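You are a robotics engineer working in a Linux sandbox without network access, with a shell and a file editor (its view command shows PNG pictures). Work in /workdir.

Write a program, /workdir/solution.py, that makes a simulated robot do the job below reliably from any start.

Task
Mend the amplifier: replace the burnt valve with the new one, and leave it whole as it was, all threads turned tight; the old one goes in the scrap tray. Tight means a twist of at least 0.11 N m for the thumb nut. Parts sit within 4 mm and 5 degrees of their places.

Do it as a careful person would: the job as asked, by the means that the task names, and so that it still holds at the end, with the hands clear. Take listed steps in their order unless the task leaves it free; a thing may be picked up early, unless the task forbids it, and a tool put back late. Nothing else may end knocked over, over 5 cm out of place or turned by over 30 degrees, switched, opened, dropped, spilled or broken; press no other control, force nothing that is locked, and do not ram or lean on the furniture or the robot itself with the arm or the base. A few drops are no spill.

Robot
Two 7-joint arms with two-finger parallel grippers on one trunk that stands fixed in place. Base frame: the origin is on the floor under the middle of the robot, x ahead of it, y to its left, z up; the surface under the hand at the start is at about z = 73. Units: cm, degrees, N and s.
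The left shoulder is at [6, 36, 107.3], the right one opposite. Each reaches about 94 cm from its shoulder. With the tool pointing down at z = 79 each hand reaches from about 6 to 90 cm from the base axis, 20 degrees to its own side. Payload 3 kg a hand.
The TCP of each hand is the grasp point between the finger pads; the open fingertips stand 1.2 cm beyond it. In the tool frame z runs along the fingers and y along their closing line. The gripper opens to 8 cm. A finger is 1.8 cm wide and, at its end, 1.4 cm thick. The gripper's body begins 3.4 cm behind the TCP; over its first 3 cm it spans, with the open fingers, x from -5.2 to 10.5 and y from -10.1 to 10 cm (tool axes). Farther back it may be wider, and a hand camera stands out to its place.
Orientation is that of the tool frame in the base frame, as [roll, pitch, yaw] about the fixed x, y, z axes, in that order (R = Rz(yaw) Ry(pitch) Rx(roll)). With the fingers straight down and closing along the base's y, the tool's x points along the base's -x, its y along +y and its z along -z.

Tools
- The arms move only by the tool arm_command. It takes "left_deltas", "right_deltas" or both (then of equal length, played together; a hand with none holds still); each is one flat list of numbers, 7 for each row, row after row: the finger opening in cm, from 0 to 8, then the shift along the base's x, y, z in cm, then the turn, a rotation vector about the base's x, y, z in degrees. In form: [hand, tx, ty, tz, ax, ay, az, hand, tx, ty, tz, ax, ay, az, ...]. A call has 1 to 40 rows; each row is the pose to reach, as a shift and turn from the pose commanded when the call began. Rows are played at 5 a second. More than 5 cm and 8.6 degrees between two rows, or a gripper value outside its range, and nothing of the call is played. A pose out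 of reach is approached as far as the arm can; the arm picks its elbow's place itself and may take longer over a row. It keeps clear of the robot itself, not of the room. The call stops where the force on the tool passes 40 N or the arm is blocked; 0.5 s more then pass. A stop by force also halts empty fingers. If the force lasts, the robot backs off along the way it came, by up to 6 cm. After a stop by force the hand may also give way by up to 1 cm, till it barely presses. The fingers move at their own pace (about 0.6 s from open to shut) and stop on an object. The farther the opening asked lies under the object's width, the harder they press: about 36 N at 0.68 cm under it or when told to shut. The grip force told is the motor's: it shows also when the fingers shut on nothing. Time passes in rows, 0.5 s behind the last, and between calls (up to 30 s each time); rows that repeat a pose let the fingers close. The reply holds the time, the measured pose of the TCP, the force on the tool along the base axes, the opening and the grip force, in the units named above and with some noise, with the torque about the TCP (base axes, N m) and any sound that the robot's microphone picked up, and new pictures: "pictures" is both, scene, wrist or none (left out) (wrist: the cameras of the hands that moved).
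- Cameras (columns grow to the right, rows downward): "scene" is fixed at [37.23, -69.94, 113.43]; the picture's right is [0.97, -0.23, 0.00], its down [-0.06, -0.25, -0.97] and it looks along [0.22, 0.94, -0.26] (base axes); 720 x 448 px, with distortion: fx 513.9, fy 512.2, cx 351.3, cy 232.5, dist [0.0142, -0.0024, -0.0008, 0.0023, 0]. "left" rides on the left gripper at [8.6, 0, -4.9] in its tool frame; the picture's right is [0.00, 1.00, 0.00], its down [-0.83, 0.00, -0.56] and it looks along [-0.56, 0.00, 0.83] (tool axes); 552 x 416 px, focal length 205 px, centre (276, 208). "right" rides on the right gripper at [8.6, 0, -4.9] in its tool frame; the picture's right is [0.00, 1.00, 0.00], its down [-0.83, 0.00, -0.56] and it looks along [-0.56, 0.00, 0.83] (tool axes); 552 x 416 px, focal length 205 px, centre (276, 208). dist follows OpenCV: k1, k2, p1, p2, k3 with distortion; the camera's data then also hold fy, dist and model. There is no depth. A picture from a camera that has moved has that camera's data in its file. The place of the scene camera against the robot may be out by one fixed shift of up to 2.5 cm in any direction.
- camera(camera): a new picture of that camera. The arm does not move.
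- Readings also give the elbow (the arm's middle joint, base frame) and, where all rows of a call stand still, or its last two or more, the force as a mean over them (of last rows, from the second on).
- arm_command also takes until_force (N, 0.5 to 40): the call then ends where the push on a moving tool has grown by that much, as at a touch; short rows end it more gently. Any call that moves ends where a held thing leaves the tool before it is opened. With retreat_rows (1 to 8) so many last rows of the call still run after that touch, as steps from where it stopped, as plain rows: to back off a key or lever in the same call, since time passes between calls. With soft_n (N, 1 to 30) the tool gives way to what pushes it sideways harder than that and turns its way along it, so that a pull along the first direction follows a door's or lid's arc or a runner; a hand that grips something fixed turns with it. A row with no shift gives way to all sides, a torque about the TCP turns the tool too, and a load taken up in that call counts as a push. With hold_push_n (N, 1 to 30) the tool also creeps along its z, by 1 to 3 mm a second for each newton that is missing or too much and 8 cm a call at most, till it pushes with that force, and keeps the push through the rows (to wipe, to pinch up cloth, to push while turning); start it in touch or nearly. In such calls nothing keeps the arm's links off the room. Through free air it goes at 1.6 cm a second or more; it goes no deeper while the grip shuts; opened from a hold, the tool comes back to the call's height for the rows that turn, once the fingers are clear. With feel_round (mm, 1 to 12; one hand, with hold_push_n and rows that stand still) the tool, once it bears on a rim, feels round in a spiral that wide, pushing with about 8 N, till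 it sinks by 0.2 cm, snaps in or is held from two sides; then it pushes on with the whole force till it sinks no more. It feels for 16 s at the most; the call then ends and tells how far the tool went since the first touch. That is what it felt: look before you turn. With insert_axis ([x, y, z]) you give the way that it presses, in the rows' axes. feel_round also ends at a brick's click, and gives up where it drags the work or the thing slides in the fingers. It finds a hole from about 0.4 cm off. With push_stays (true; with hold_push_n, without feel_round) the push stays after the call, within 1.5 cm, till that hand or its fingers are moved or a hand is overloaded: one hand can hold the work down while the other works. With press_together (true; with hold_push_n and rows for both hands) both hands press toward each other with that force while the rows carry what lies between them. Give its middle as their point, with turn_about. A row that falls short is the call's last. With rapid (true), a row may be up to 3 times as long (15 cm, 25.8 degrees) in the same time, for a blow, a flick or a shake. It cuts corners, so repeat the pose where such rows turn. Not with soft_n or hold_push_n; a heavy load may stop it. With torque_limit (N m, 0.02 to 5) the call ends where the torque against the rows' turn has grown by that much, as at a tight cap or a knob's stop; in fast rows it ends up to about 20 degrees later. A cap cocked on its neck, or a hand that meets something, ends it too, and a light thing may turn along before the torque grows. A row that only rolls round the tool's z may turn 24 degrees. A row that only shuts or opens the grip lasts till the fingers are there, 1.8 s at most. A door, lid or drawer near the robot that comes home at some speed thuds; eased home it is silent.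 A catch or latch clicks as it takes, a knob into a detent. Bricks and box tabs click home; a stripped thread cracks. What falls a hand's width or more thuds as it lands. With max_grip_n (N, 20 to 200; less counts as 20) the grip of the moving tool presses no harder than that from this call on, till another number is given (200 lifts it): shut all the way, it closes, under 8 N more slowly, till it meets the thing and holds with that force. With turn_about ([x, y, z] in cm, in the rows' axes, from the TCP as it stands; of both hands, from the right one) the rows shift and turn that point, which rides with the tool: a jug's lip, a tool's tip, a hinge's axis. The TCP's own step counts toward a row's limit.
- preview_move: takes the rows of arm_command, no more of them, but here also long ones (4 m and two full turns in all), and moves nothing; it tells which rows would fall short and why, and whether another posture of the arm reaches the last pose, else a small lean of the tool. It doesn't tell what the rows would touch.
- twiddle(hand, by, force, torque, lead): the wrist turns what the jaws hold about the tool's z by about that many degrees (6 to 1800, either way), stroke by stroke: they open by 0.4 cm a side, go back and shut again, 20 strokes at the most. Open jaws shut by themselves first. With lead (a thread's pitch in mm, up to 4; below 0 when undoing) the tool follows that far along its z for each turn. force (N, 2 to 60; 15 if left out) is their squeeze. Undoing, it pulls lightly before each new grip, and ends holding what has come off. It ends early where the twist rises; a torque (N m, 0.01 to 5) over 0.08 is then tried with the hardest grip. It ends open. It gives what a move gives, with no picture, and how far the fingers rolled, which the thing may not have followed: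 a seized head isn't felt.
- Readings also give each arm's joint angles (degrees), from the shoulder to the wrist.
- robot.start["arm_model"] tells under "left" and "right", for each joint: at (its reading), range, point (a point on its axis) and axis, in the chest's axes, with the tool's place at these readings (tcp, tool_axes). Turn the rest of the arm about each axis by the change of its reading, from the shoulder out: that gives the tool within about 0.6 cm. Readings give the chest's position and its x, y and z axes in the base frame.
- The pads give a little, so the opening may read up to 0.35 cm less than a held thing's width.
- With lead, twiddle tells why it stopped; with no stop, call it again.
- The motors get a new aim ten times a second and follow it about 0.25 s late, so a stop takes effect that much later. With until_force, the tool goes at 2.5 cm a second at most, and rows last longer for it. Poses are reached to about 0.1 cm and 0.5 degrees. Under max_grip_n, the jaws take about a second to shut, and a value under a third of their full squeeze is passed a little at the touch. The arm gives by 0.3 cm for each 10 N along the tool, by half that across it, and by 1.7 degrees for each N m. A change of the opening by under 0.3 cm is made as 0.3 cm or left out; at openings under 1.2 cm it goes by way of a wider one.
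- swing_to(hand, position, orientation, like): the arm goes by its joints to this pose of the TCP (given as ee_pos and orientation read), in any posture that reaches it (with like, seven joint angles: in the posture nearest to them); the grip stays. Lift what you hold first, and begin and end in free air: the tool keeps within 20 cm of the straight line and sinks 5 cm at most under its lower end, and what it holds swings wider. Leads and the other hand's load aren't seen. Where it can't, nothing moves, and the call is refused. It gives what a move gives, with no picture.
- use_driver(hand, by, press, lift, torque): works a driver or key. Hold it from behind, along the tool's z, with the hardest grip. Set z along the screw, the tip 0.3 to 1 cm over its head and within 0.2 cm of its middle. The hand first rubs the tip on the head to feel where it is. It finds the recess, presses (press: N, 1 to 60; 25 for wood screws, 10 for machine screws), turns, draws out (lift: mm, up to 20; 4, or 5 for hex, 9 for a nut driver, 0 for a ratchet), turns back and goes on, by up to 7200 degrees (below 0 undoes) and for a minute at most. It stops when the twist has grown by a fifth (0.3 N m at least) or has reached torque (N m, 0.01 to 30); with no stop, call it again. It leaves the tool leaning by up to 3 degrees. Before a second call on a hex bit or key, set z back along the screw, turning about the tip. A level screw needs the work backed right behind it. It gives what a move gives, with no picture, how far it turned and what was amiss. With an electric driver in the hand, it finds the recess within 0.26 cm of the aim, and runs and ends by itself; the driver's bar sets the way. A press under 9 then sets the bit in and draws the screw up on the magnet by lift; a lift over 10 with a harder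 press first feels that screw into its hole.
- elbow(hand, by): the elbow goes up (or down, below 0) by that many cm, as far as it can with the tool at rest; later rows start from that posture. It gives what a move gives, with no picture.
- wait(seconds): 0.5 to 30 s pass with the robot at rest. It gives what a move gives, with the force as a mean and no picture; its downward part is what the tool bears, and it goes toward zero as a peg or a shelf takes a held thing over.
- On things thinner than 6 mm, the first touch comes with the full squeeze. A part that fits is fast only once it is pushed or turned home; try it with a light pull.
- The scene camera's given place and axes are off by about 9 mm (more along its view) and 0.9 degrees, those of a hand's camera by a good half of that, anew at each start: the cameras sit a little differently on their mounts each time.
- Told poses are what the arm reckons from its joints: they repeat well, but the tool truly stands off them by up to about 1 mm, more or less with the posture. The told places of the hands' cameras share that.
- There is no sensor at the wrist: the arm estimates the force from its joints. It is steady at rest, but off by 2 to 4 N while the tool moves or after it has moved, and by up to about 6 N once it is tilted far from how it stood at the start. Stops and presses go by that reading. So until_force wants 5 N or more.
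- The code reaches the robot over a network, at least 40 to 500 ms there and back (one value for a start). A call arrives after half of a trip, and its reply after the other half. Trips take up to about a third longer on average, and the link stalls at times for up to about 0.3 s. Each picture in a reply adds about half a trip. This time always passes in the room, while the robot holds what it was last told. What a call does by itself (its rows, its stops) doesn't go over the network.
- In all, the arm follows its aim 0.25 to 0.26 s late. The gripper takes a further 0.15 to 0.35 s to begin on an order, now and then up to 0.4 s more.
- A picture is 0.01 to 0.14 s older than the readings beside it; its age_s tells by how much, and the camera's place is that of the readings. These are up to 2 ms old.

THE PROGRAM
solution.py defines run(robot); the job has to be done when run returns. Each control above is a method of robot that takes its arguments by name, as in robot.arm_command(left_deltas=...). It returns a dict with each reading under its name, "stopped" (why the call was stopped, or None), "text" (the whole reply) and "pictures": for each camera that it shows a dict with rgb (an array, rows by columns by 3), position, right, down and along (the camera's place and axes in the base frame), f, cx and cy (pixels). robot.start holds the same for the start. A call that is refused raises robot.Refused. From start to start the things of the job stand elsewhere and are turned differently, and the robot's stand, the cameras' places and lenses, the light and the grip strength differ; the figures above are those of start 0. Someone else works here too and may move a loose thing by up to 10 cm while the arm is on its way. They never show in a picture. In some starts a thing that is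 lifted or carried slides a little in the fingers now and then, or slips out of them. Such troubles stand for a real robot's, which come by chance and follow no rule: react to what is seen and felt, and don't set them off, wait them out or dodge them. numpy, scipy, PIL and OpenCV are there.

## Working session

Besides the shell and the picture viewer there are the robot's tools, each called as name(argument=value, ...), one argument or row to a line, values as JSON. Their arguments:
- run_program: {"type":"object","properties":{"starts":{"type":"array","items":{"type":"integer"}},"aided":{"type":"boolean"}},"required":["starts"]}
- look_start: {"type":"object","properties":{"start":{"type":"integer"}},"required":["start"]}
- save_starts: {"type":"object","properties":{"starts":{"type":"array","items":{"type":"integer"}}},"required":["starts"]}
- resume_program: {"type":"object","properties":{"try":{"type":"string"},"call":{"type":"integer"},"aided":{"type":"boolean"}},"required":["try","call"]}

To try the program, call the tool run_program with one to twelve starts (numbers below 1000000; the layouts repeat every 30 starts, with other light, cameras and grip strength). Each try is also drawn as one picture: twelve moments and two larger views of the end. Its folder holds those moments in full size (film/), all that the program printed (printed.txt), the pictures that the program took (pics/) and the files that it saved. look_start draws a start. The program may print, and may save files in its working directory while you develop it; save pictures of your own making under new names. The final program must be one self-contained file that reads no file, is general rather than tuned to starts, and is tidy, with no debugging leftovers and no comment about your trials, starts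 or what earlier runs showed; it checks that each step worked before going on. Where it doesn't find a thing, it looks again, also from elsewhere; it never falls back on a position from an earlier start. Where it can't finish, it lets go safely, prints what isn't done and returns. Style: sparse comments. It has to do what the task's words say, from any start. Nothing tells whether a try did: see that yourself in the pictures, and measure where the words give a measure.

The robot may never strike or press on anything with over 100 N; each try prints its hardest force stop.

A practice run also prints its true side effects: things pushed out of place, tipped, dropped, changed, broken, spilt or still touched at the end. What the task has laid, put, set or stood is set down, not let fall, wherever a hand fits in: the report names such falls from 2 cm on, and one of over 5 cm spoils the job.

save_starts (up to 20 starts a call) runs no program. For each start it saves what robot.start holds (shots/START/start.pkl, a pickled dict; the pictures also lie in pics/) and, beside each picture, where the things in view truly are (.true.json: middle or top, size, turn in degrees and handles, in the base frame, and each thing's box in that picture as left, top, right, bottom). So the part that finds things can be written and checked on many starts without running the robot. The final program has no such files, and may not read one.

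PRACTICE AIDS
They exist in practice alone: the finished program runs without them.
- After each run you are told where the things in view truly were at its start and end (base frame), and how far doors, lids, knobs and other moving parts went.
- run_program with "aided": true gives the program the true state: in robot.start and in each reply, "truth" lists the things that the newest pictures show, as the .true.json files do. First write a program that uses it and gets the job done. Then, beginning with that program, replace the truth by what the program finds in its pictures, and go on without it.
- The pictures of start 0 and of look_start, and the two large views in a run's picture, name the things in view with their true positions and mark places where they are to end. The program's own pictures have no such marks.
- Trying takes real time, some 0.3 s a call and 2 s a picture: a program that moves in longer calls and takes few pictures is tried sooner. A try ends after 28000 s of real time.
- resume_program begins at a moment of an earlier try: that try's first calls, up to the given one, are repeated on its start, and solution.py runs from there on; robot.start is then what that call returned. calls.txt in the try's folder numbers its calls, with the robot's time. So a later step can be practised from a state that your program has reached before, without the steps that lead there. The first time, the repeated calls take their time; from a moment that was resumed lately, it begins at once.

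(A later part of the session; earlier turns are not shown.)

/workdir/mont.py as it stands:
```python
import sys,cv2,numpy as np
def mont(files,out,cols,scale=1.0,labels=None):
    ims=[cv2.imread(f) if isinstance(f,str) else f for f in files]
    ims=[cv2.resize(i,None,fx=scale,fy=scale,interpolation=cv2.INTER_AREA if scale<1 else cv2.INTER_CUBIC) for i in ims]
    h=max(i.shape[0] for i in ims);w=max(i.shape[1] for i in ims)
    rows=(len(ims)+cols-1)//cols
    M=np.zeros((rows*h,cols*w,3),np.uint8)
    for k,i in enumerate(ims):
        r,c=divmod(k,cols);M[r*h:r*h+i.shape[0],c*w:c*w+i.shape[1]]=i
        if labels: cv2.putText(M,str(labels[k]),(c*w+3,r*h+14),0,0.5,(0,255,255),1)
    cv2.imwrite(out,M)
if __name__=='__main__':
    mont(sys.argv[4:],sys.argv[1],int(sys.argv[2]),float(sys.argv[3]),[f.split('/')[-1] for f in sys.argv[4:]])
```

View /workdir/v/m.png

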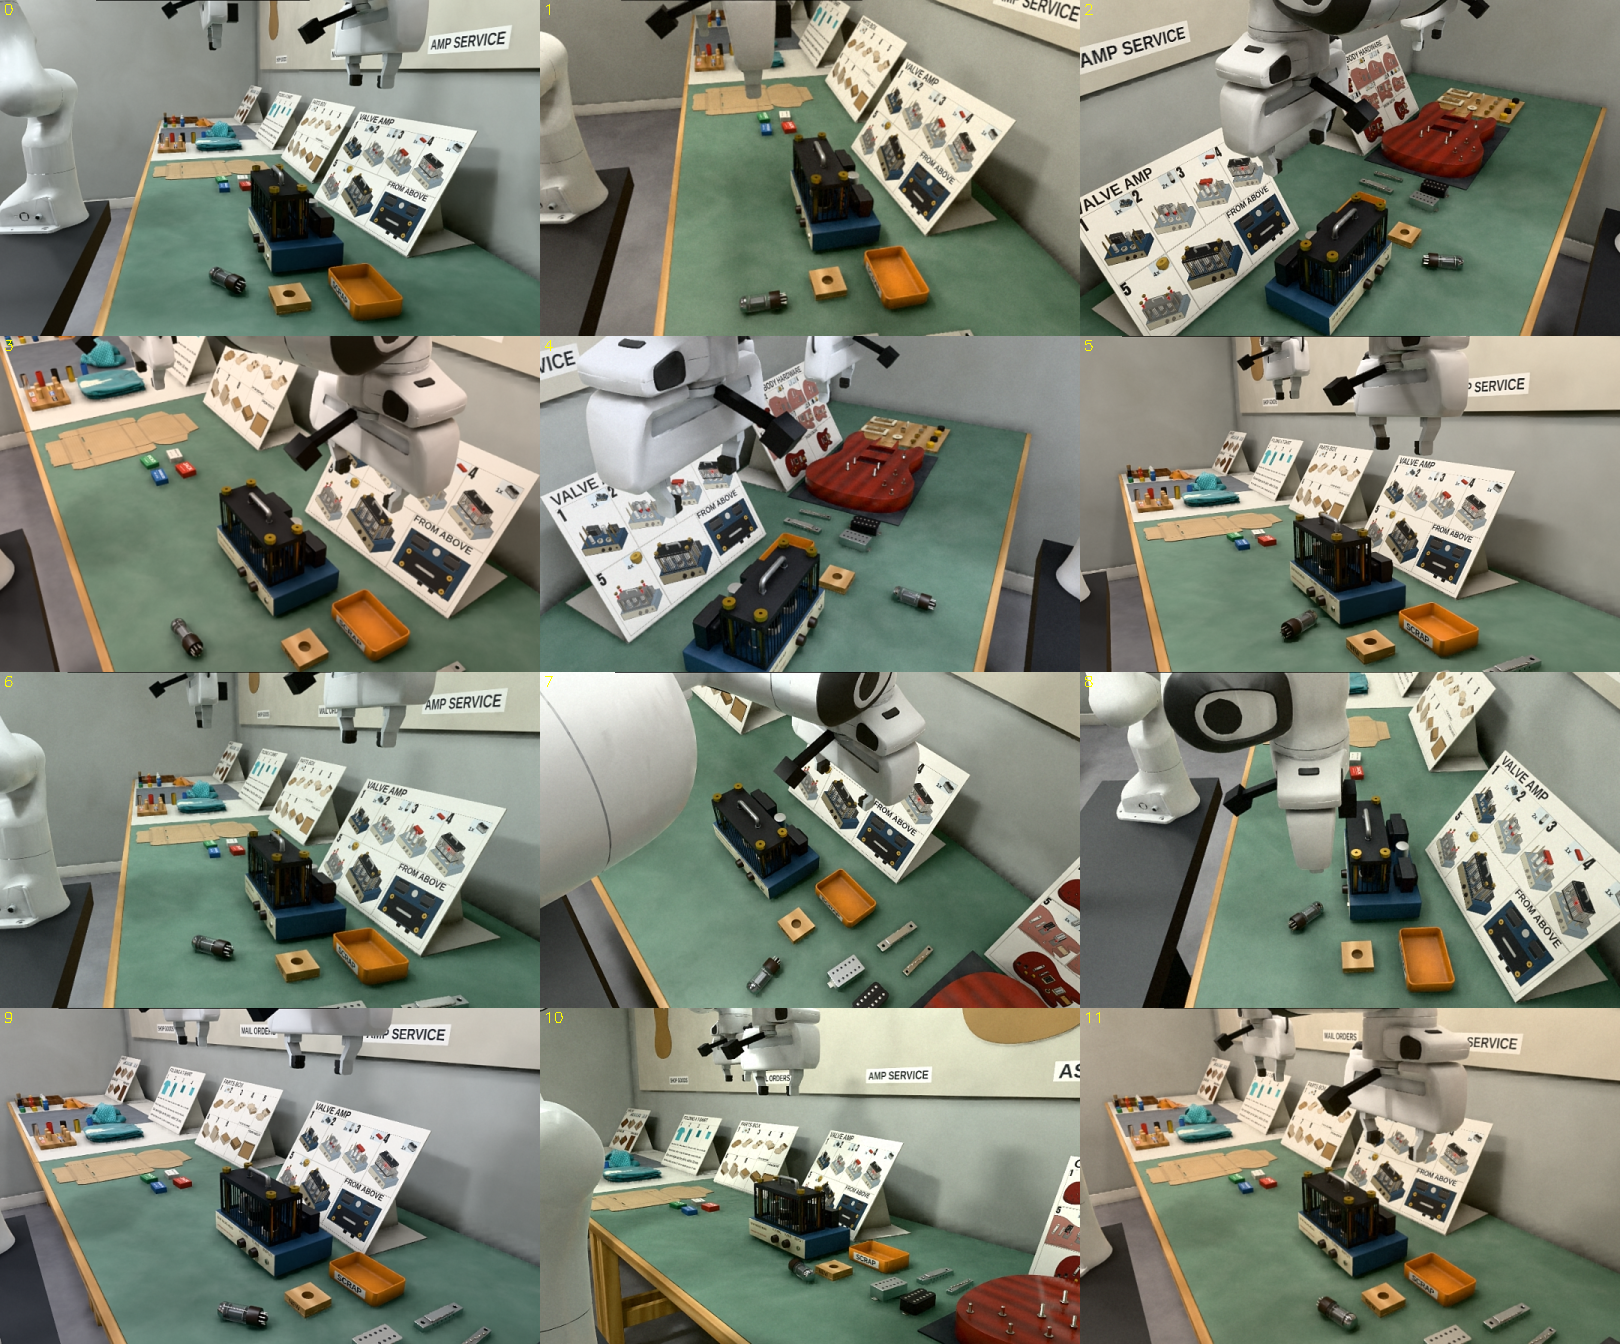

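```bash
cd /workdir; cat > tbl2.py <<'E'
import json,glob,pickle
for s in range(30):
    T={}
    for c in ['scene','left','right']:
        for t in json.load(open(f'shots/{s}/pics/000_{c}.true.json'))['things']:
            k=(t['name'],tuple(t.get('centre',t.get('top'))))
            T[k]=t
    d=pickle.load(open(f'shots/{s}/start.pkl','rb'))
    cage=[t for t in T.values() if t['name']=='valve cage'][0]
    c=cage['centre']
    rel=lambda t:[round(t['centre'][i]-c[i],1) for i in range(2)]
    nv=[t for t in T.values() if t['name']=='valve' and t['tilt']>10]
    bv=[t for t in T.values() if t['name']=='burnt valve']
    h=[t for t in T.values() if t['name']=='valve holder']
    tr=[t for t in T.values() if t['name']=='scrap tray']
    print(s,'cage',c,cage['yaw'],'new',[(t['centre'][:2],rel(t),t['yaw']) for t in nv],'burnt',[rel(t) for t in bv],'h',[rel(t) for t in h],'tray',[rel(t) for t in tr], 'f',d['pictures']['left']['f'],d['pictures']['right']['f'], 'dist' in d['pictures']['right'], d['chest position'])
E
python3 tbl2.py
```

```text
0 cage [58.6, 9.0, 85.5] -90.0 new [([45.6, -5.2], [-13.0, -14.2], 46.0)] burnt [[0.0, -4.6]] h [[-3.3, -21.5]] tray [[9.7, -23.0]] f 205.4 205.4 False [0.01, 0.02, 107.3]
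1 cage [63.6, 19.0, 85.5] -90.0 new [([47.7, -4.8], [-15.9, -23.8], 177.0)] burnt [[0.0, -4.6]] h [[-3.3, -21.5]] tray [] f 205.4 205.4 False [-0.01, -0.01, 107.3]
2 cage [58.6, 9.0, 85.5] -90.0 new [([44.1, -7.9], [-14.5, -16.9], 129.0)] burnt [[0.0, -4.6]] h [] tray [] f 205.4 205.4 False [-0.02, 0.0, 107.31]
3 cage [58.6, 9.0, 85.5] -90.0 new [([38.2, -0.2], [-20.4, -9.2], 176.0)] burnt [[0.0, -4.6]] h [[-3.3, -21.5]] tray [[9.7, -23.0]] f 205.4 205.4 False [-0.01, -0.02, 107.3]
4 cage [58.6, 9.0, 85.5] -90.0 new [([38.7, -13.5], [-19.9, -22.5], -3.0)] burnt [[0.0, -4.6]] h [[-3.3, -21.5]] tray [[9.7, -23.0]] f 205.4 205.4 False [0.0, -0.02, 107.29]
5 cage [58.6, 9.0, 85.5] -90.0 new [([47.3, -0.7], [-11.3, -9.7], 107.0)] burnt [[0.0, -4.6]] h [[-3.3, -21.5]] tray [[9.7, -23.0]] f 205.4 205.4 False [0.01, -0.0, 107.3]
6 cage [58.6, 19.0, 85.5] -90.0 new [([42.1, 7.0], [-16.5, -12.0], 56.0)] burnt [[0.0, -4.6]] h [[-3.3, -21.5]] tray [[9.7, -23.0]] f 205.4 205.4 False [-0.0, -0.0, 107.31]
7 cage [58.6, 9.0, 85.5] -90.0 new [([43.3, -17.5], [-15.3, -26.5], -167.0)] burnt [[0.0, -4.6]] h [[-3.3, -21.5]] tray [[9.7, -23.0]] f 205.4 205.4 False [0.0, 0.0, 107.3]
8 cage [58.6, 4.0, 85.5] -90.0 new [([45.0, -7.4], [-13.6, -11.4], 120.0)] burnt [[0.0, -4.6]] h [[-3.3, -21.5]] tray [[9.7, -23.0]] f 205.4 205.4 False [-0.01, -0.01, 107.31]
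9 cage [58.6, 4.0, 85.5] -90.0 new [([43.1, -15.4], [-15.5, -19.4], 127.0)] burnt [[0.0, -4.6]] h [[-3.3, -21.5]] tray [[9.7, -23.0]] f 205.4 205.4 False [0.01, 0.01, 107.3]
10 cage [68.6, -1.0, 85.5] -90.0 new [([58.6, -19.1], [-10.0, -18.1], -177.0)] burnt [[0.0, -4.6]] h [[-3.3, -21.5]] tray [] f 205.4 205.4 False [0.02, 0.01, 107.3]
11 cage [58.6, 9.0, 85.5] -90.0 new [([45.5, -11.3], [-13.1, -20.3], -154.0)] burnt [[0.0, -4.6]] h [[-3.3, -21.5]] tray [[9.7, -23.0]] f 205.4 205.4 False [0.01, -0.01, 107.31]
12 cage [58.6, 9.0, 85.5] -90.0 new [([42.4, 9.7], [-16.2, 0.7], -147.0)] burnt [[0.0, -4.6]] h [[-3.3, -21.5]] tray [[9.7, -23.0]] f 205.4 205.4 False [0.01, -0.02, 107.28]
13 cage [58.6, 9.0, 85.5] -90.0 new [([44.3, 12.5], [-14.3, 3.5], -150.0)] burnt [[0.0, -4.6]] h [[-3.3, -21.5]] tray [[9.7, -23.0]] f 205.4 205.4 False [-0.0, -0.0, 107.31]
14 cage [58.6, 9.0, 85.5] -90.0 new [([36.4, -14.4], [-22.2, -23.4], 141.0)] burnt [[0.0, -4.6]] h [[-3.3, -21.5]] tray [[9.7, -23.0]] f 205.4 205.4 False [0.01, -0.01, 107.32]
15 cage [58.6, 9.0, 85.5] -90.0 new [([45.5, -0.7], [-13.1, -9.7], 11.0)] burnt [[0.0, -4.6]] h [[-3.3, -21.5]] tray [[9.7, -23.0]] f 205.4 205.4 False [-0.01, 0.0, 107.29]
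16 cage [58.6, 14.0, 85.5] -90.0 new [([47.3, 5.5], [-11.3, -8.5], 130.0)] burnt [[0.0, -4.6]] h [] tray [[9.7, -23.0]] f 205.4 205.4 False [0.01, -0.0, 107.31]
17 cage [63.6, 14.0, 85.5] -90.0 new [([50.4, 18.6], [-13.2, 4.6], -149.0)] burnt [[0.0, -4.6]] h [[-3.3, -21.5]] tray [[9.7, -23.0]] f 205.4 205.4 False [-0.0, -0.01, 107.31]
18 cage [58.6, 14.0, 85.5] -90.0 new [([41.0, -10.4], [-17.6, -24.4], 137.0)] burnt [[0.0, -4.6]] h [[-3.3, -21.5]] tray [[9.7, -23.0]] f 205.4 205.4 False [0.0, -0.01, 107.31]
19 cage [58.6, -1.0, 85.5] -90.0 new [([66.2, -23.6], [7.6, -22.6], 61.0)] burnt [[0.0, -4.6]] h [[2.5, -26.2]] tray [] f 205.4 205.4 False [-0.01, 0.01, 107.29]
20 cage [58.6, 9.0, 85.5] -90.0 new [([48.0, 1.8], [-10.6, -7.2], 129.0)] burnt [[0.0, -4.6]] h [[-3.3, -21.5]] tray [[9.7, -23.0]] f 205.4 205.4 False [0.01, -0.01, 107.3]
21 cage [63.6, 9.0, 85.5] -90.0 new [([53.8, -20.4], [-9.8, -29.4], 176.0)] burnt [[0.0, -4.6]] h [[-3.3, -21.5]] tray [] f 205.4 205.4 False [0.01, 0.0, 107.31]
22 cage [58.6, 19.0, 85.5] -90.0 new [([41.8, 10.4], [-16.8, -8.6], 153.0)] burnt [[0.0, -4.6]] h [[-3.3, -21.5]] tray [[9.7, -23.0]] f 205.4 205.4 False [0.01, -0.01, 107.29]
23 cage [63.6, -1.0, 85.5] -90.0 new [([51.2, 9.5], [-12.4, 10.5], 114.0)] burnt [[0.0, -4.6]] h [[-3.3, -21.5]] tray [] f 205.4 205.4 False [-0.01, -0.01, 107.29]
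24 cage [58.6, 4.0, 85.5] -90.0 new [([41.9, -6.6], [-16.7, -10.6], -178.0)] burnt [[0.0, -4.6]] h [[-3.3, -21.5]] tray [[9.7, -23.0]] f 205.4 205.4 False [-0.0, -0.0, 107.29]
25 cage [58.6, 4.0, 85.5] -90.0 new [([60.1, -12.7], [1.5, -16.7], -153.0)] burnt [[0.0, -4.6]] h [[-3.3, -21.5]] tray [[9.7, -23.0]] f 205.4 205.4 False [-0.02, 0.02, 107.3]
26 cage [63.6, 9.0, 85.5] -90.0 new [([49.3, 2.9], [-14.3, -6.1], 108.0)] burnt [[0.0, -4.6]] h [] tray [] f 205.4 205.4 False [0.0, 0.01, 107.31]
27 cage [58.6, -1.0, 85.5] -90.0 new [([46.1, -22.4], [-12.5, -21.4], 168.0)] burnt [[0.0, -4.6]] h [[-3.3, -21.5]] tray [[7.0, -22.0]] f 205.4 205.4 False [0.01, 0.02, 107.29]
28 cage [58.6, 9.0, 85.5] -90.0 new [([42.2, -9.2], [-16.4, -18.2], 144.0)] burnt [[0.0, -4.6]] h [[-3.3, -21.5]] tray [[9.7, -23.0]] f 205.4 205.4 False [0.01, -0.0, 107.3]
29 cage [63.6, 14.0, 85.5] -90.0 new [([53.9, -14.6], [-9.7, -28.6], 1.0)] burnt [[0.0, -4.6]] h [[-3.3, -21.5]] tray [] f 205.4 205.4 False [0.0, -0.0, 107.3]
```

look_start(
  start=7,
)

```text
time_s: 0.0
left_ee_pos: [54.74, 29.79, 109.58]
left_orientation: [-180.0, 0.0, 180.0]
left_wrist_force: [0.1, -0.2, 0.0]
left_ft_torque: [0.03, 0.02, 0.01]
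left_finger_gap: 8.02
left_gripper_force: 0.1
left_joint angles: [3.5, -10.7, 3.6, 126.9, 0.7, 63.7, 6.7]
left_elbow: [8.21, 35.29, 139.89]
right_ee_pos: [61.73, -15.82, 115.93]
right_orientation: [-180.0, 0.0, -180.0]
right_wrist_force: [0.0, -0.1, 0.0]
right_ft_torque: [0.01, 0.0, 0.01]
right_finger_gap: 8.02
right_gripper_force: 0.1
right_joint angles: [15.5, 5.4, 4.6, 98.7, -0.4, 75.9, 20.2]
right_elbow: [16.61, -32.4, 137.99]
chest position: [0.0, 0.0, 107.3]
chest axes: [[1.0, 0.0004, 0.0], [-0.0004, 1.0, 0.0], [0.0, 0.0, 1.0]]
pictures: runs/003_start7/pics/000_scene.png, runs/003_start7/pics/000_right.png, runs/003_start7/pics/000_left.png
```

```bash
cd /workdir; python3 -c "
from mont import mont
L=[19,21,23,25,27,29]
mont([f'shots/{s}/pics/000_{c}.png' for s in L for c in ['scene','right']],'v/m.png',4,0.7,[s for s in L for c in range(2)])
"
```

```text
(no output)
```

View /workdir/v/m.png

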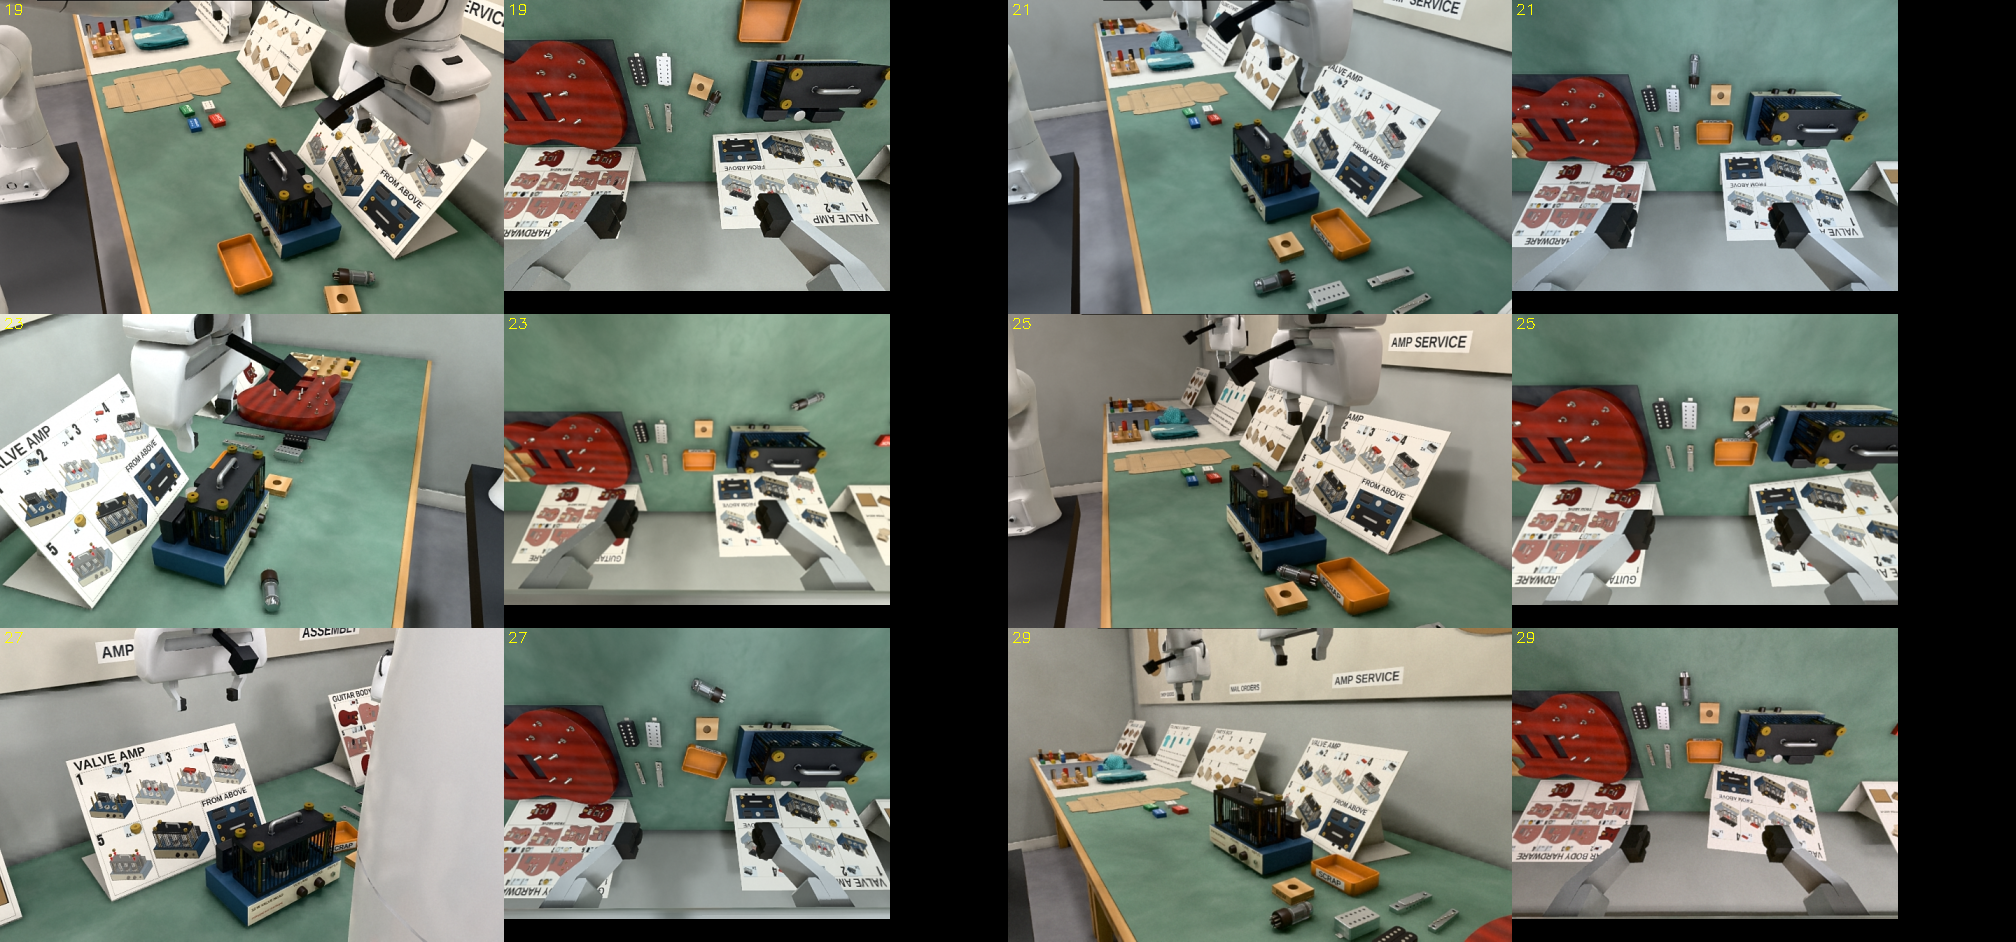

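```bash
cd /workdir; cat > base.py <<'E'
import numpy as np, cv2
from scipy.spatial.transform import Rotation as Rot

def rot(axis, deg):
    return Rot.from_rotvec(np.radians(deg) * np.asarray(axis, float) / np.linalg.norm(axis)).as_matrix()
DOWN = np.diag([-1.0, 1.0, -1.0])
def down(yaw=0.0, pitch=0.0):
    return rot([0,0,1], yaw) @ rot([0,1,0], pitch) @ DOWN

class Arm:
    def __init__(s, robot, side):
        s.robot, s.side = robot, side
        s.take(robot.start)
        s.grip = 8.0 if s.gap > 7.8 else s.gap
    def take(s, r):
        s.r = r
        k = s.side
        if k+'_ee_pos' in r:
            s.p = np.array(r[k+'_ee_pos'], float)
            s.R = Rot.from_euler('xyz', r[k+'_orientation'], degrees=True).as_matrix()
            s.gap = r[k+'_finger_gap']; s.f = np.array(r[k+'_wrist_force']); s.t=np.array(r[k+'_ft_torque'])
            s.q = r[k+'_joint angles']; s.gf = r[k+'_gripper_force']
        return r
    def rows(s, p, R, grip, step, turn):
        d = np.asarray(p, float) - s.p
        w = np.degrees(Rot.from_matrix(R @ s.R.T).as_rotvec())
        n = max(1, int(np.ceil(max(np.linalg.norm(d)/step, np.linalg.norm(w)/turn))))
        return [[grip, *(d*i/n), *(w*i/n)] for i in range(1, n+1)]
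    def play(s, rows, **kw):
        kw.setdefault('pictures','none')
        return s.take(s.robot.arm_command(**{s.side+'_deltas': [float(x) for r in rows for x in r]}, **kw))
    def move(s, p=None, R=None, grip=None, step=4.0, turn=8.0, hold=0, **kw):
        p = s.p if p is None else np.asarray(p,float); R = s.R if R is None else R
        if grip is not None: s.grip = grip
        while True:
            rows = s.rows(p, R, s.grip, step, turn)
            if len(rows)+hold <= 40:
                return s.play(rows+[rows[-1]]*hold, **kw)
            r = s.play(rows[:35], **kw)
            if r['stopped']: return r
    def look(s):
        return s.take(s.robot.camera(camera=s.side))['pictures'][s.side]
    def say(s, tag=''):
        print(tag, s.side, 't', s.r.get('time_s'), 'p', s.p.round(2), 'rpy', s.r.get(s.side+'_orientation'), 'gap', s.gap, 'gf', s.gf, 'F', s.f, 'T', s.t, 'q', s.q, 'stop', s.r['stopped'])
    def cam_to(s, target, R, dist):
        """TCP place at which the camera, with the tool at R, looks at target from dist."""
        return np.asarray(target,float) - R @ (np.array([8.6,0,-4.9]) + dist*np.array([-0.5615,0,0.8274]))
E
cat > mk.sh <<'E'
#!/bin/bash
cat base.py "$@" > solution.py
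E
chmod +x mk.sh
cat > e1.py <<'E'

def run(robot):
    R = Arm(robot,'right'); L = Arm(robot,'left')
    print(robot.start['truth'])
    L.move([40,45,115])
    # card
    R.move([60,-5,108], down(0,-10)); R.say()
    R.move([68,0,100], down(0,-15)); R.say(); R.look()
    R.move([68,14,100], down(0,-15)); R.say(); R.look()
    R.move([70,8,102], down(0,-20)); R.say(); r=R.look()
    print(R.r['text'])
    # cage from above
    R.move([58.6,9,100], down(0)); R.look()
    R.move([58.6,0.2,96], down(0)); R.look()
    R.move([45,0,100], down(0)); R.look()
    R.move([47,7,88], down(0,-30)); R.say(); R.look()
    R.move([45,0,95], down(0)); 
    R.move([45.6,-5.2,82], down(0)); R.look()
    R.move([45.6,-5.2,80], down(46)); R.look()
    R.move([45.6,-5.2,80], down(-44)); R.look()
    R.move([55.3,-12.5,84], down(0)); R.look()
    R.move([55.3,-12.5,78], down(0)); R.look()
    R.move([55.3,-12.5,100], down(0))
E
./mk.sh e1.py
```

```text
(no output)
```

run_program(
  starts=[0],
  aided=true,
)

```text
start 0: the program ran to its end; ended at 25 s after 28 calls; force stops 0; side effects: none; picture: runs/004_start0/film.png
truly, at the start (base frame, cm): valve cage middle [58.6, 9.0, 85.5], turned -90.0 degrees; valve middle [58.6, 10.2, 83.3], turned -90.0 degrees; valve middle [45.6, -5.2, 74.5], turned 46.0 degrees; thumb nut middle [55.8, 17.8, 89.5], turned -90.0 degrees; thumb nut middle [61.4, 17.8, 89.5], turned -90.0 degrees; thumb nut middle [55.8, 0.2, 89.5], turned -90.0 degrees; thumb nut middle [61.4, 0.2, 89.5], turned -90.0 degrees; burnt valve middle [58.6, 4.4, 83.3], turned -90.0 degrees; scrap top [68.3, -14.0, 73.4], turned -90.0 degrees; scrap tray middle [68.3, -14.0, 74.6], turned -90.0 degrees; valve holder middle [55.3, -12.5,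 73.9], turned -90.0 degrees; tailpiece middle [71.3, -28.0, 73.7], turned -93.0 degrees; covered pickup middle [56.8, -27.3, 74.2], turned -94.0 degrees; valve amp middle [61.1, 9.0, 81.4], turned -90.0 degrees; guitar bridge middle [70.8, -34.5, 73.6], turned -86.0 degrees; open-coil pickup middle [56.8, -34.5, 74.2], turned -87.0 degrees
truly, at the end (base frame, cm): valve cage middle [59.1, 8.5, 85.5], turned -87.0 degrees; valve middle [59.1, 9.7, 83.3], turned -87.0 degrees; valve middle [45.6, -5.2, 74.5], turned 46.0 degrees; thumb nut middle [55.9, 17.1, 89.5], turned -87.0 degrees; thumb nut middle [61.4, 17.4, 89.5], turned -87.0 degrees; thumb nut middle [56.8, -0.4, 89.5], turned -87.0 degrees; thumb nut middle [62.4, -0.1, 89.5], turned -87.0 degrees; burnt valve middle [59.4, 3.9, 83.3], turned -87.0 degrees; scrap top [68.3, -14.0, 73.4], turned -90.0 degrees; valve holder middle [55.3, -12.5, 73.9], turned -90.0 degrees; scrap tray middle [68.3, -14.0, 74.6], turned -90.0 degrees; covered pickup middle [56.8, -27.3, 74.2], turned -94.0 degrees; valve amp middle [61.7, 8.6, 81.4], turned -87.0 degrees; open-coil pickup middle [56.8, -34.5, 74.2], turned -87.0 degrees; tailpiece middle [71.3, -28.0, 73.7], turned -93.0 degrees; guitar bridge middle [70.8, -34.5, 73.6], turned -86.0 degrees
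, 'yaw': -90.0, 'tilt': 0, 'foot_top_z': [88.9, 90.2]}, {'name': 'thumb nut', 'centre': [61.4, 17.8, 89.5], 'size': [2.0, 1.9, 1.3], 'yaw': -90.0, 'tilt': 0, 'foot_top_z': [88.9, 90.2]}, {'name': 'thumb nut', 'centre': [55.8, 0.2, 89.5], 'size': [2.0, 1.9, 1.3], 'yaw': -90.0, 'tilt': 0, 'foot_top_z': [88.9, 90.2]}, {'name': 'thumb nut', 'centre': [61.4, 0.2, 89.5], 'size': [2.0, 1.9, 1.3], 'yaw': -90.0, 'tilt': 0, 'foot_top_z': [88.9, 90.2]}, {'name': 'burnt valve', 'centre': [58.6, 4.4, 83.3], 'size': [3.2, 3.2, 8.8], 'yaw': -90.0, 'tilt': 0, 'foot_top_z': [78.9, 87.6]}, {'name': 'scrap', 'top': [68.3, -14.0, 73.4], 'size': [11.9, 7.9], 'yaw': -90.0}, {'name': 'scrap tray', 'centre': [68.3, -14.0, 74.6], 'size': [12.5, 8.5, 3.2], 'yaw': -90.0, 'tilt': 0, 'foot_top_z': [73.0, 76.2]}, {'name': 'valve holder', 'centre': [55.3, -12.5, 73.9], 'size': [6.0, 6.0, 1.8], 'yaw': -90.0, 'tilt': 0, 'foot_top_z': [73.0, 74.8]}, {'name': 'tailpiece', 'centre': [71.3, -28.0, 73.7], 'size': [1.9, 10.2, 1.5], 'yaw': -93.0, 'tilt': 0, 'foot_top_z': [73.0, 74.5]}, {'name': 'covered pickup', 'centre': [56.8, -27.3, 74.2], 'size': [3.8, 8.4, 2.5], 'yaw': -94.0, 'tilt': 0, 'foot_top_z': [73.0, 75.5]}, {'name': 'valve amp', 'centre': [61.1, 9.0, 81.4], 'size': [25.0, 16.3, 16.9], 'yaw': -90.0, 'tilt': 0, 'foot_top_z': [73.0, 89.9]}, {'name': 'guitar bridge', 'centre': [70.8, -34.5, 73.6], 'size': [1.3, 8.7, 1.2], 'yaw': -86.0, 'tilt': 0, 'foot_top_z': [73.0, 74.2]}, {'name': 'open-coil pickup', 'centre': [56.8, -34.5, 74.2], 'size': [3.8, 8.4, 2.5], 'yaw': -87.0, 'tilt': 0, 'foot_top_z': [73.0, 75.5]}]
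 right t 3.3 p [ 59.94  -4.98 108.01] rpy [-179.8, 10.0, 179.7] gap 8.0 gf 0.0 F [ 1.2 -0.7  0.3] T [ 0.09  0.   -0.27] q [23.6, 8.1, 7.9, 109.3, -8.0, 54.5, 35.8] stop None
 right t 4.7 p [ 6.801e+01 -3.000e-02  9.998e+01] rpy [179.9, 15.0, -180.0] gap 8.0 gf 0.0 F [ 0.1 -0.8  0.3] T [ 0.03 -0.08 -0.27] q [26.1, 27.2, 6.1, 95.1, -14.6, 45.8, 40.4] stop None
 right t 6.2 p [ 68.03  13.96 100.07] rpy [180.0, 15.1, -180.0] gap 8.0 gf 0.0 F [-1.5 -0.9  0.8] T [ 0.18 -0.28 -0.34] q [36.7, 44.8, 6.3, 65.4, -16.6, 59.4, 47.9] stop None
 right t 7.3 p [ 70.     7.98 101.93] rpy [-180.0, 19.7, -179.8] gap 8.0 gf 0.1 F [-0.7 -0.6  0.4] T [ 0.11 -0.1  -0.28] q [33.0, 36.2, 4.6, 78.6, -18.6, 50.5, 46.2] stop None
taken
 right t 12.8 p [47.05  7.01 88.08] rpy [179.6, 30.1, 179.8] gap 8.0 gf 0.0 F [ 0.  -0.8  0.3] T [-0.04 -0.16 -0.42] q [45.0, 20.5, 1.9, 125.4, -62.2, 24.8, 102.2] stop None
```

View /workdir/runs/004_start0/film.png

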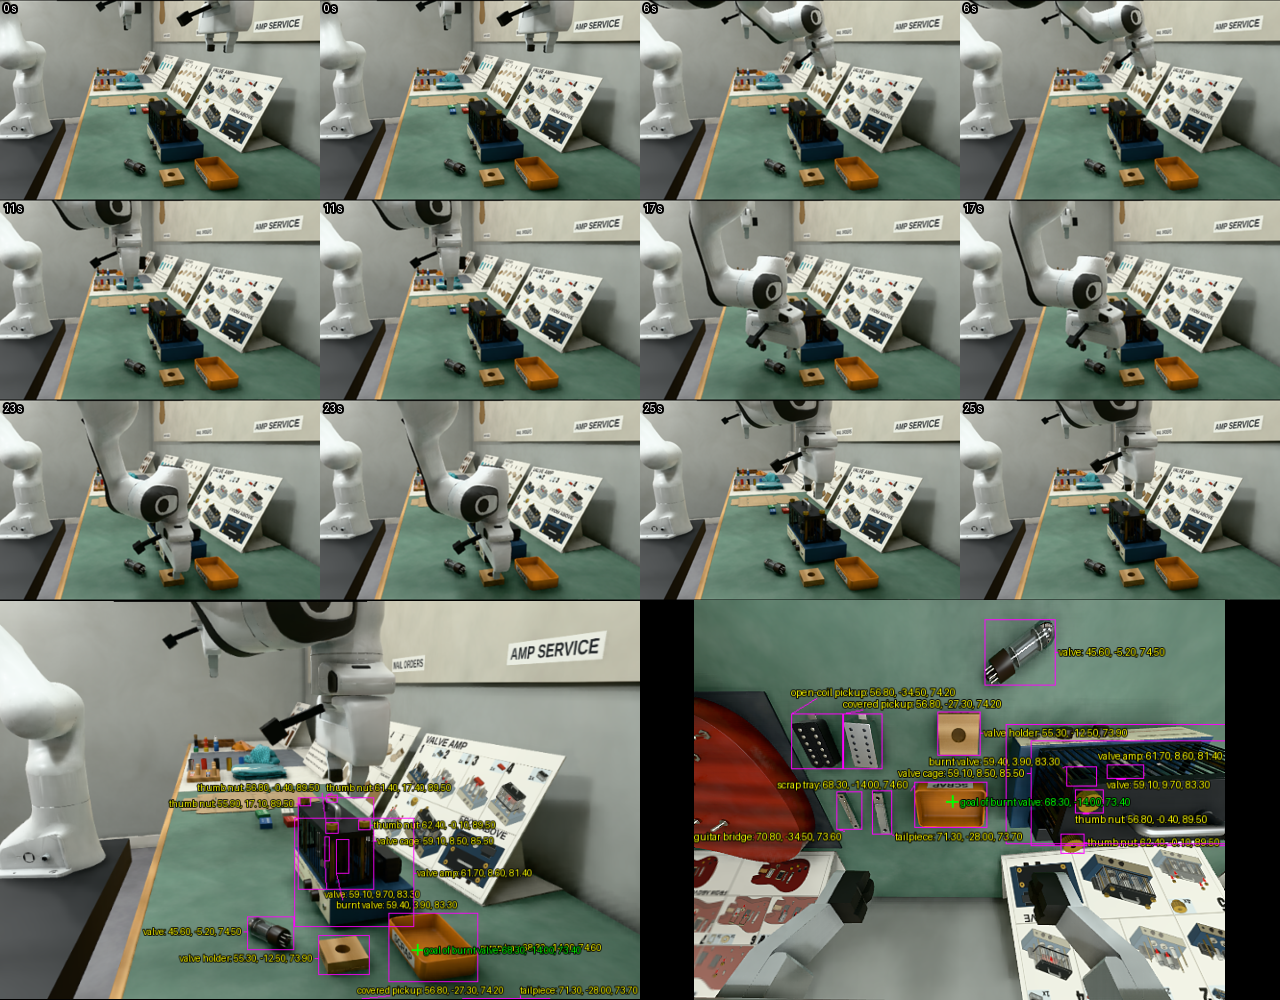

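```bash
cd /workdir; ls runs/004_start0 runs/004_start0/pics runs/004_start0/film; cat runs/004_start0/calls.txt | cut -c1-200
```

```text
runs/004_start0:
calls.txt
film
film.png
pics
printed.txt
solution.py

runs/004_start0/film:
00_0s.png
01_0s.png
02_6s.png
03_6s.png
04_11s.png
05_11s.png
06_17s.png
07_17s.png
08_23s.png
09_23s.png
10_25s.png
11_25s.png

runs/004_start0/pics:
000_left.json
000_left.png
000_right.json
000_right.png
000_scene.json
000_scene.png
004_right.json
004_right.png
007_right.json
007_right.png
009_right.json
009_right.png
011_right.json
011_right.png
013_right.json
013_right.png
016_right.json
016_right.png
018_right.json
018_right.png
021_right.json
021_right.png
024_right.json
024_right.png
026_right.json
026_right.png
028_right.json
028_right.png
031_right.json
031_right.png
1 2.0 s arm_command
2 3.3 s arm_command
3 4.7 s arm_command
4 4.8 s camera
5 6.2 s arm_command
6 6.2 s camera
7 7.3 s arm_command
8 7.3 s camera
9 8.5 s arm_command
10 8.6 s camera
11 9.8 s arm_command
12 9.9 s camera
13 11.4 s arm_command
14 11.4 s camera
15 12.8 s arm_command
16 12.9 s camera
17 14.3 s arm_command
18 15.6 s arm_command
19 15.7 s camera
20 17.5 s arm_command
21 17.6 s camera
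22 20.5 s arm_command
23 20.6 s camera
24 22.4 s arm_command
25 22.4 s camera
26 23.4 s arm_command
27 23.5 s camera
28 25.3 s arm_command
```

```bash
cd /workdir; P=runs/004_start0/pics; python3 mont.py v/m.png 3 1.2 $P/0{04,07,09,11,13,16,18,21,24,26,28,31}_right.png
```

```text
(no output)
```

View /workdir/v/m.png

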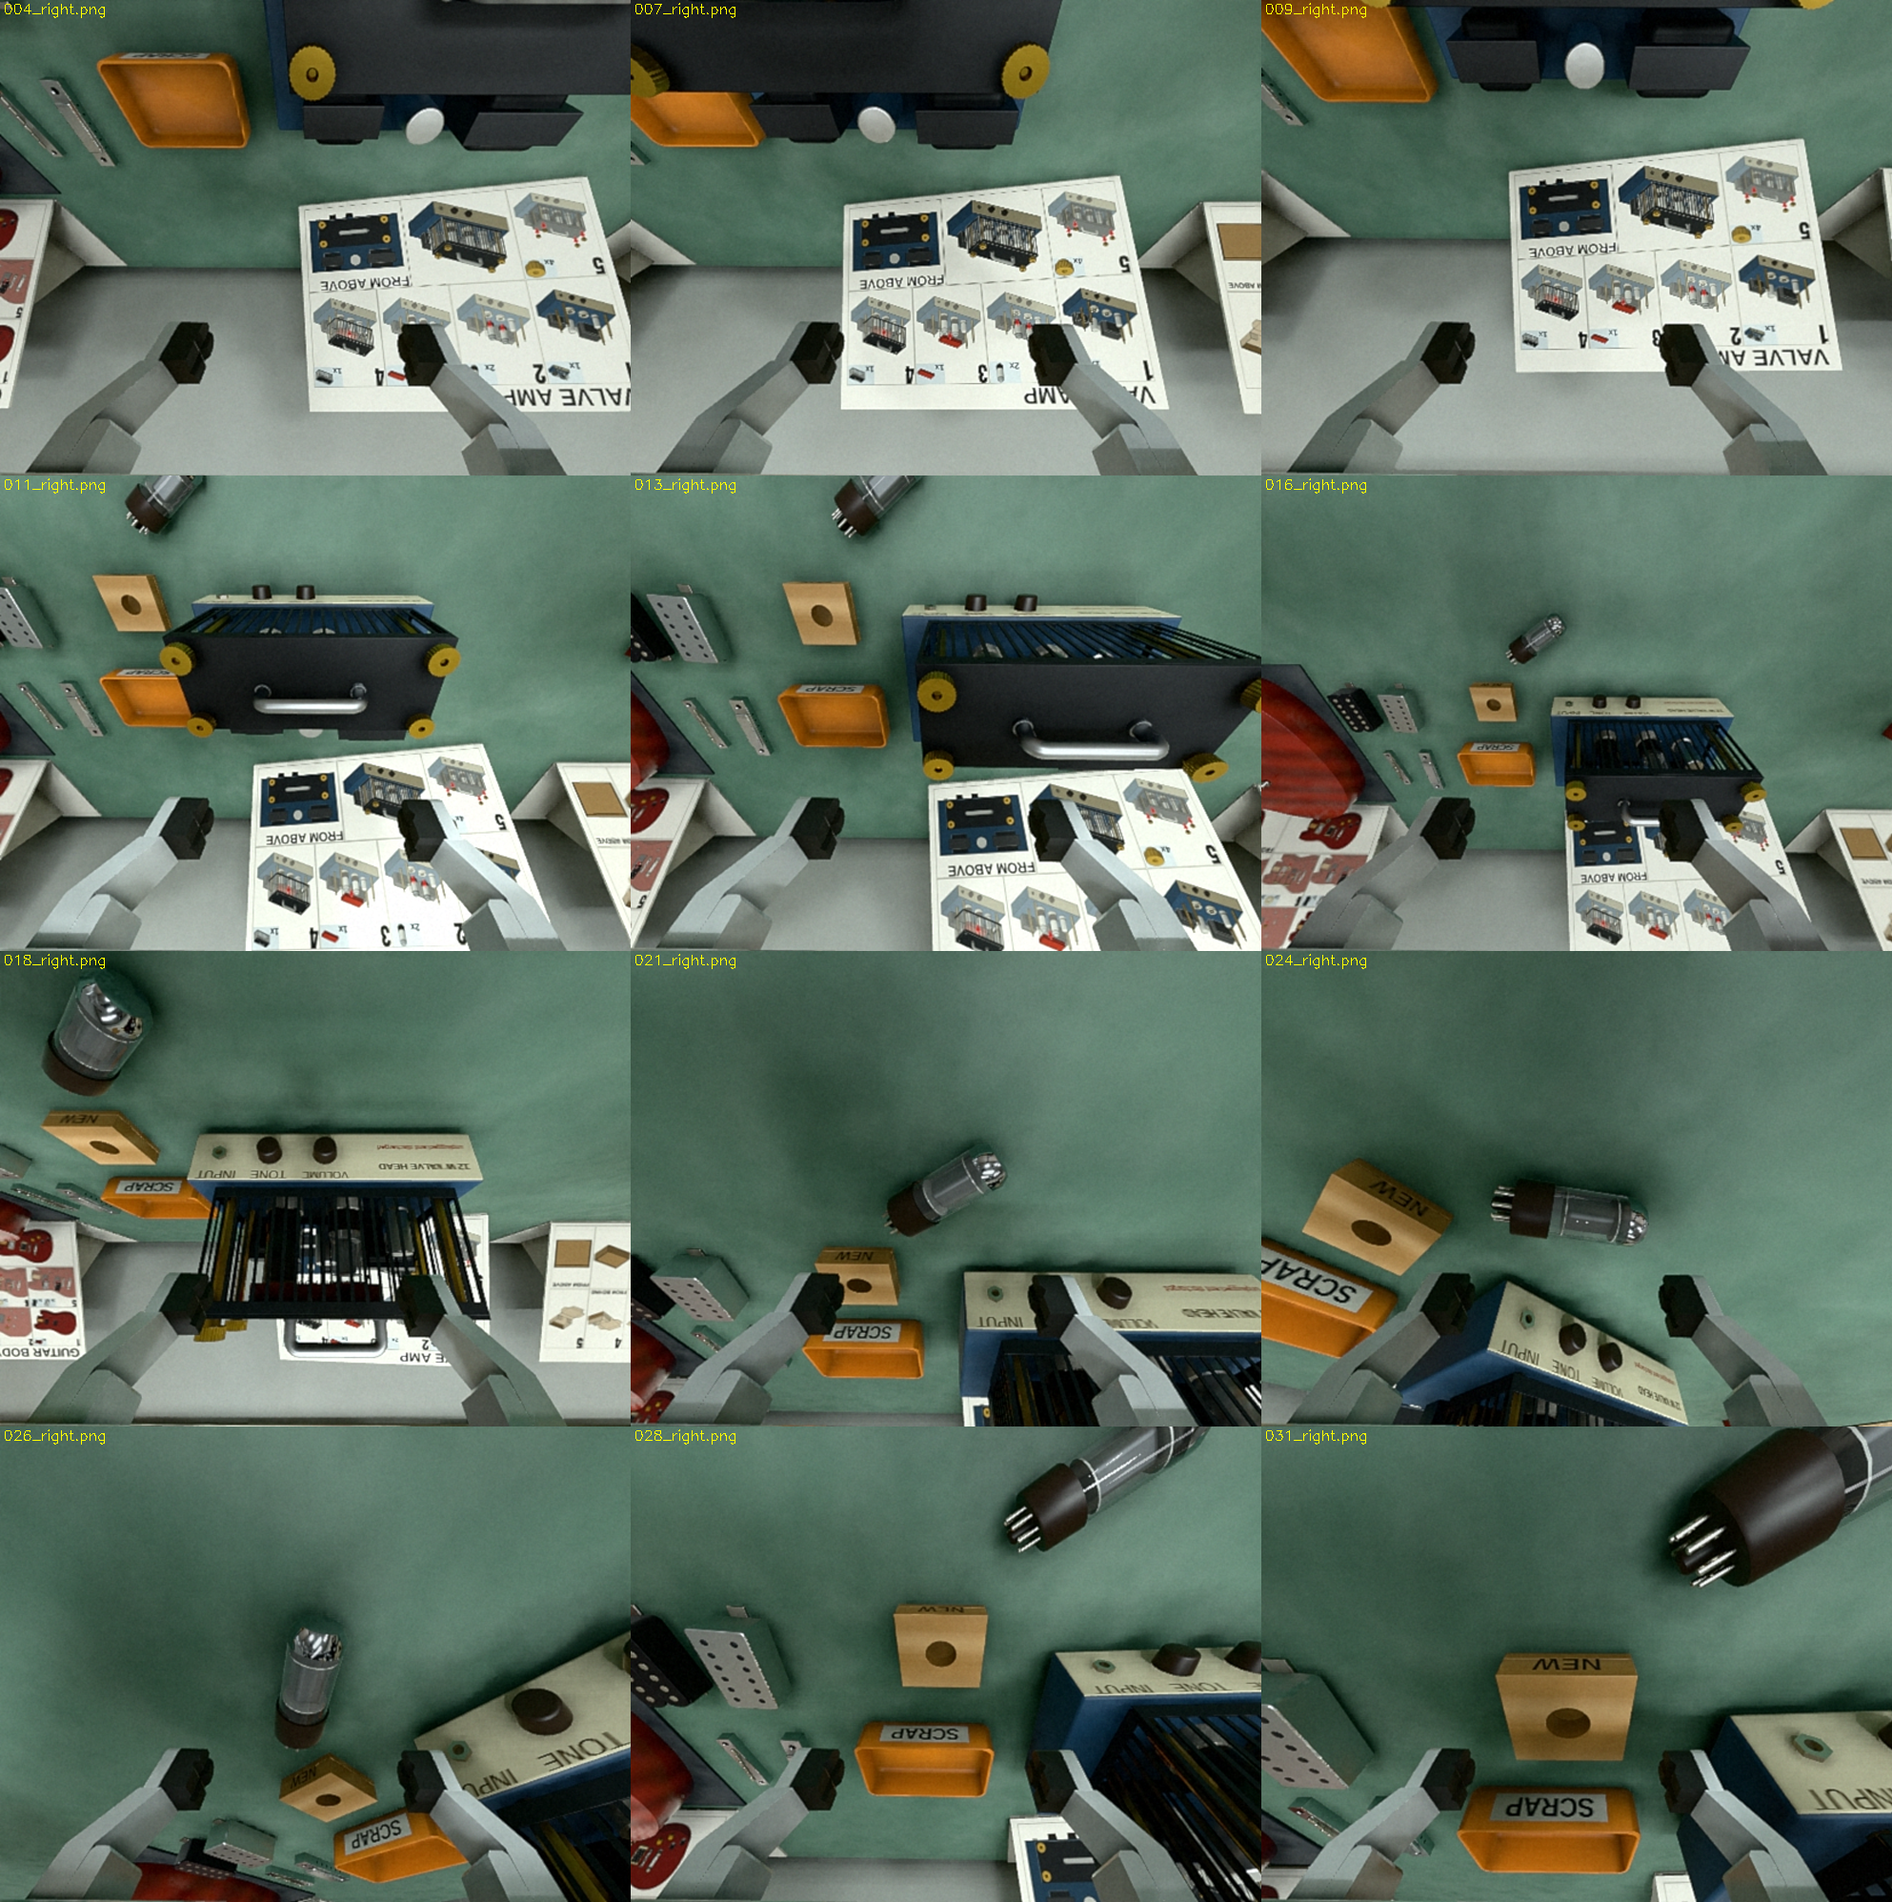

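```bash
cd /workdir; cat > e2.py <<'E'

def truth(r, name):
    return [t for t in r.get('truth',[]) if t['name']==name]
def run(robot):
    R = Arm(robot,'right'); L = Arm(robot,'left')
    L.move([40,45,115])
    R.move([72,4,104], down(0,-10)); R.look()
    R.move([74,4,97], down(0,-25)); R.say(); R.look()
    R.move([60,0,104], down(0))
    R.move([55.8,0.2,94], down(0), grip=3.5); R.move([55.8,0.2,93], down(0),hold=2); R.look()
    R.move([55.8,0.2,90.3], down(0), step=1,hold=2); R.say(); R.look()
    for i in range(3):
        r=R.take(robot.twiddle(hand='right', by=-1800, lead=-0.7, torque=0.4, force=20)); R.say(); print(r['text']); print([k for k in r])
        R.look(); print(truth(R.r,'thumb nut'))
        if R.gap<2.2: break
    R.grip=1.2
    R.move(R.p+[0,0,3]); R.say(); R.look();print(truth(R.r,'thumb nut'))
E
./mk.sh e2.py
```

```text
(no output)
```

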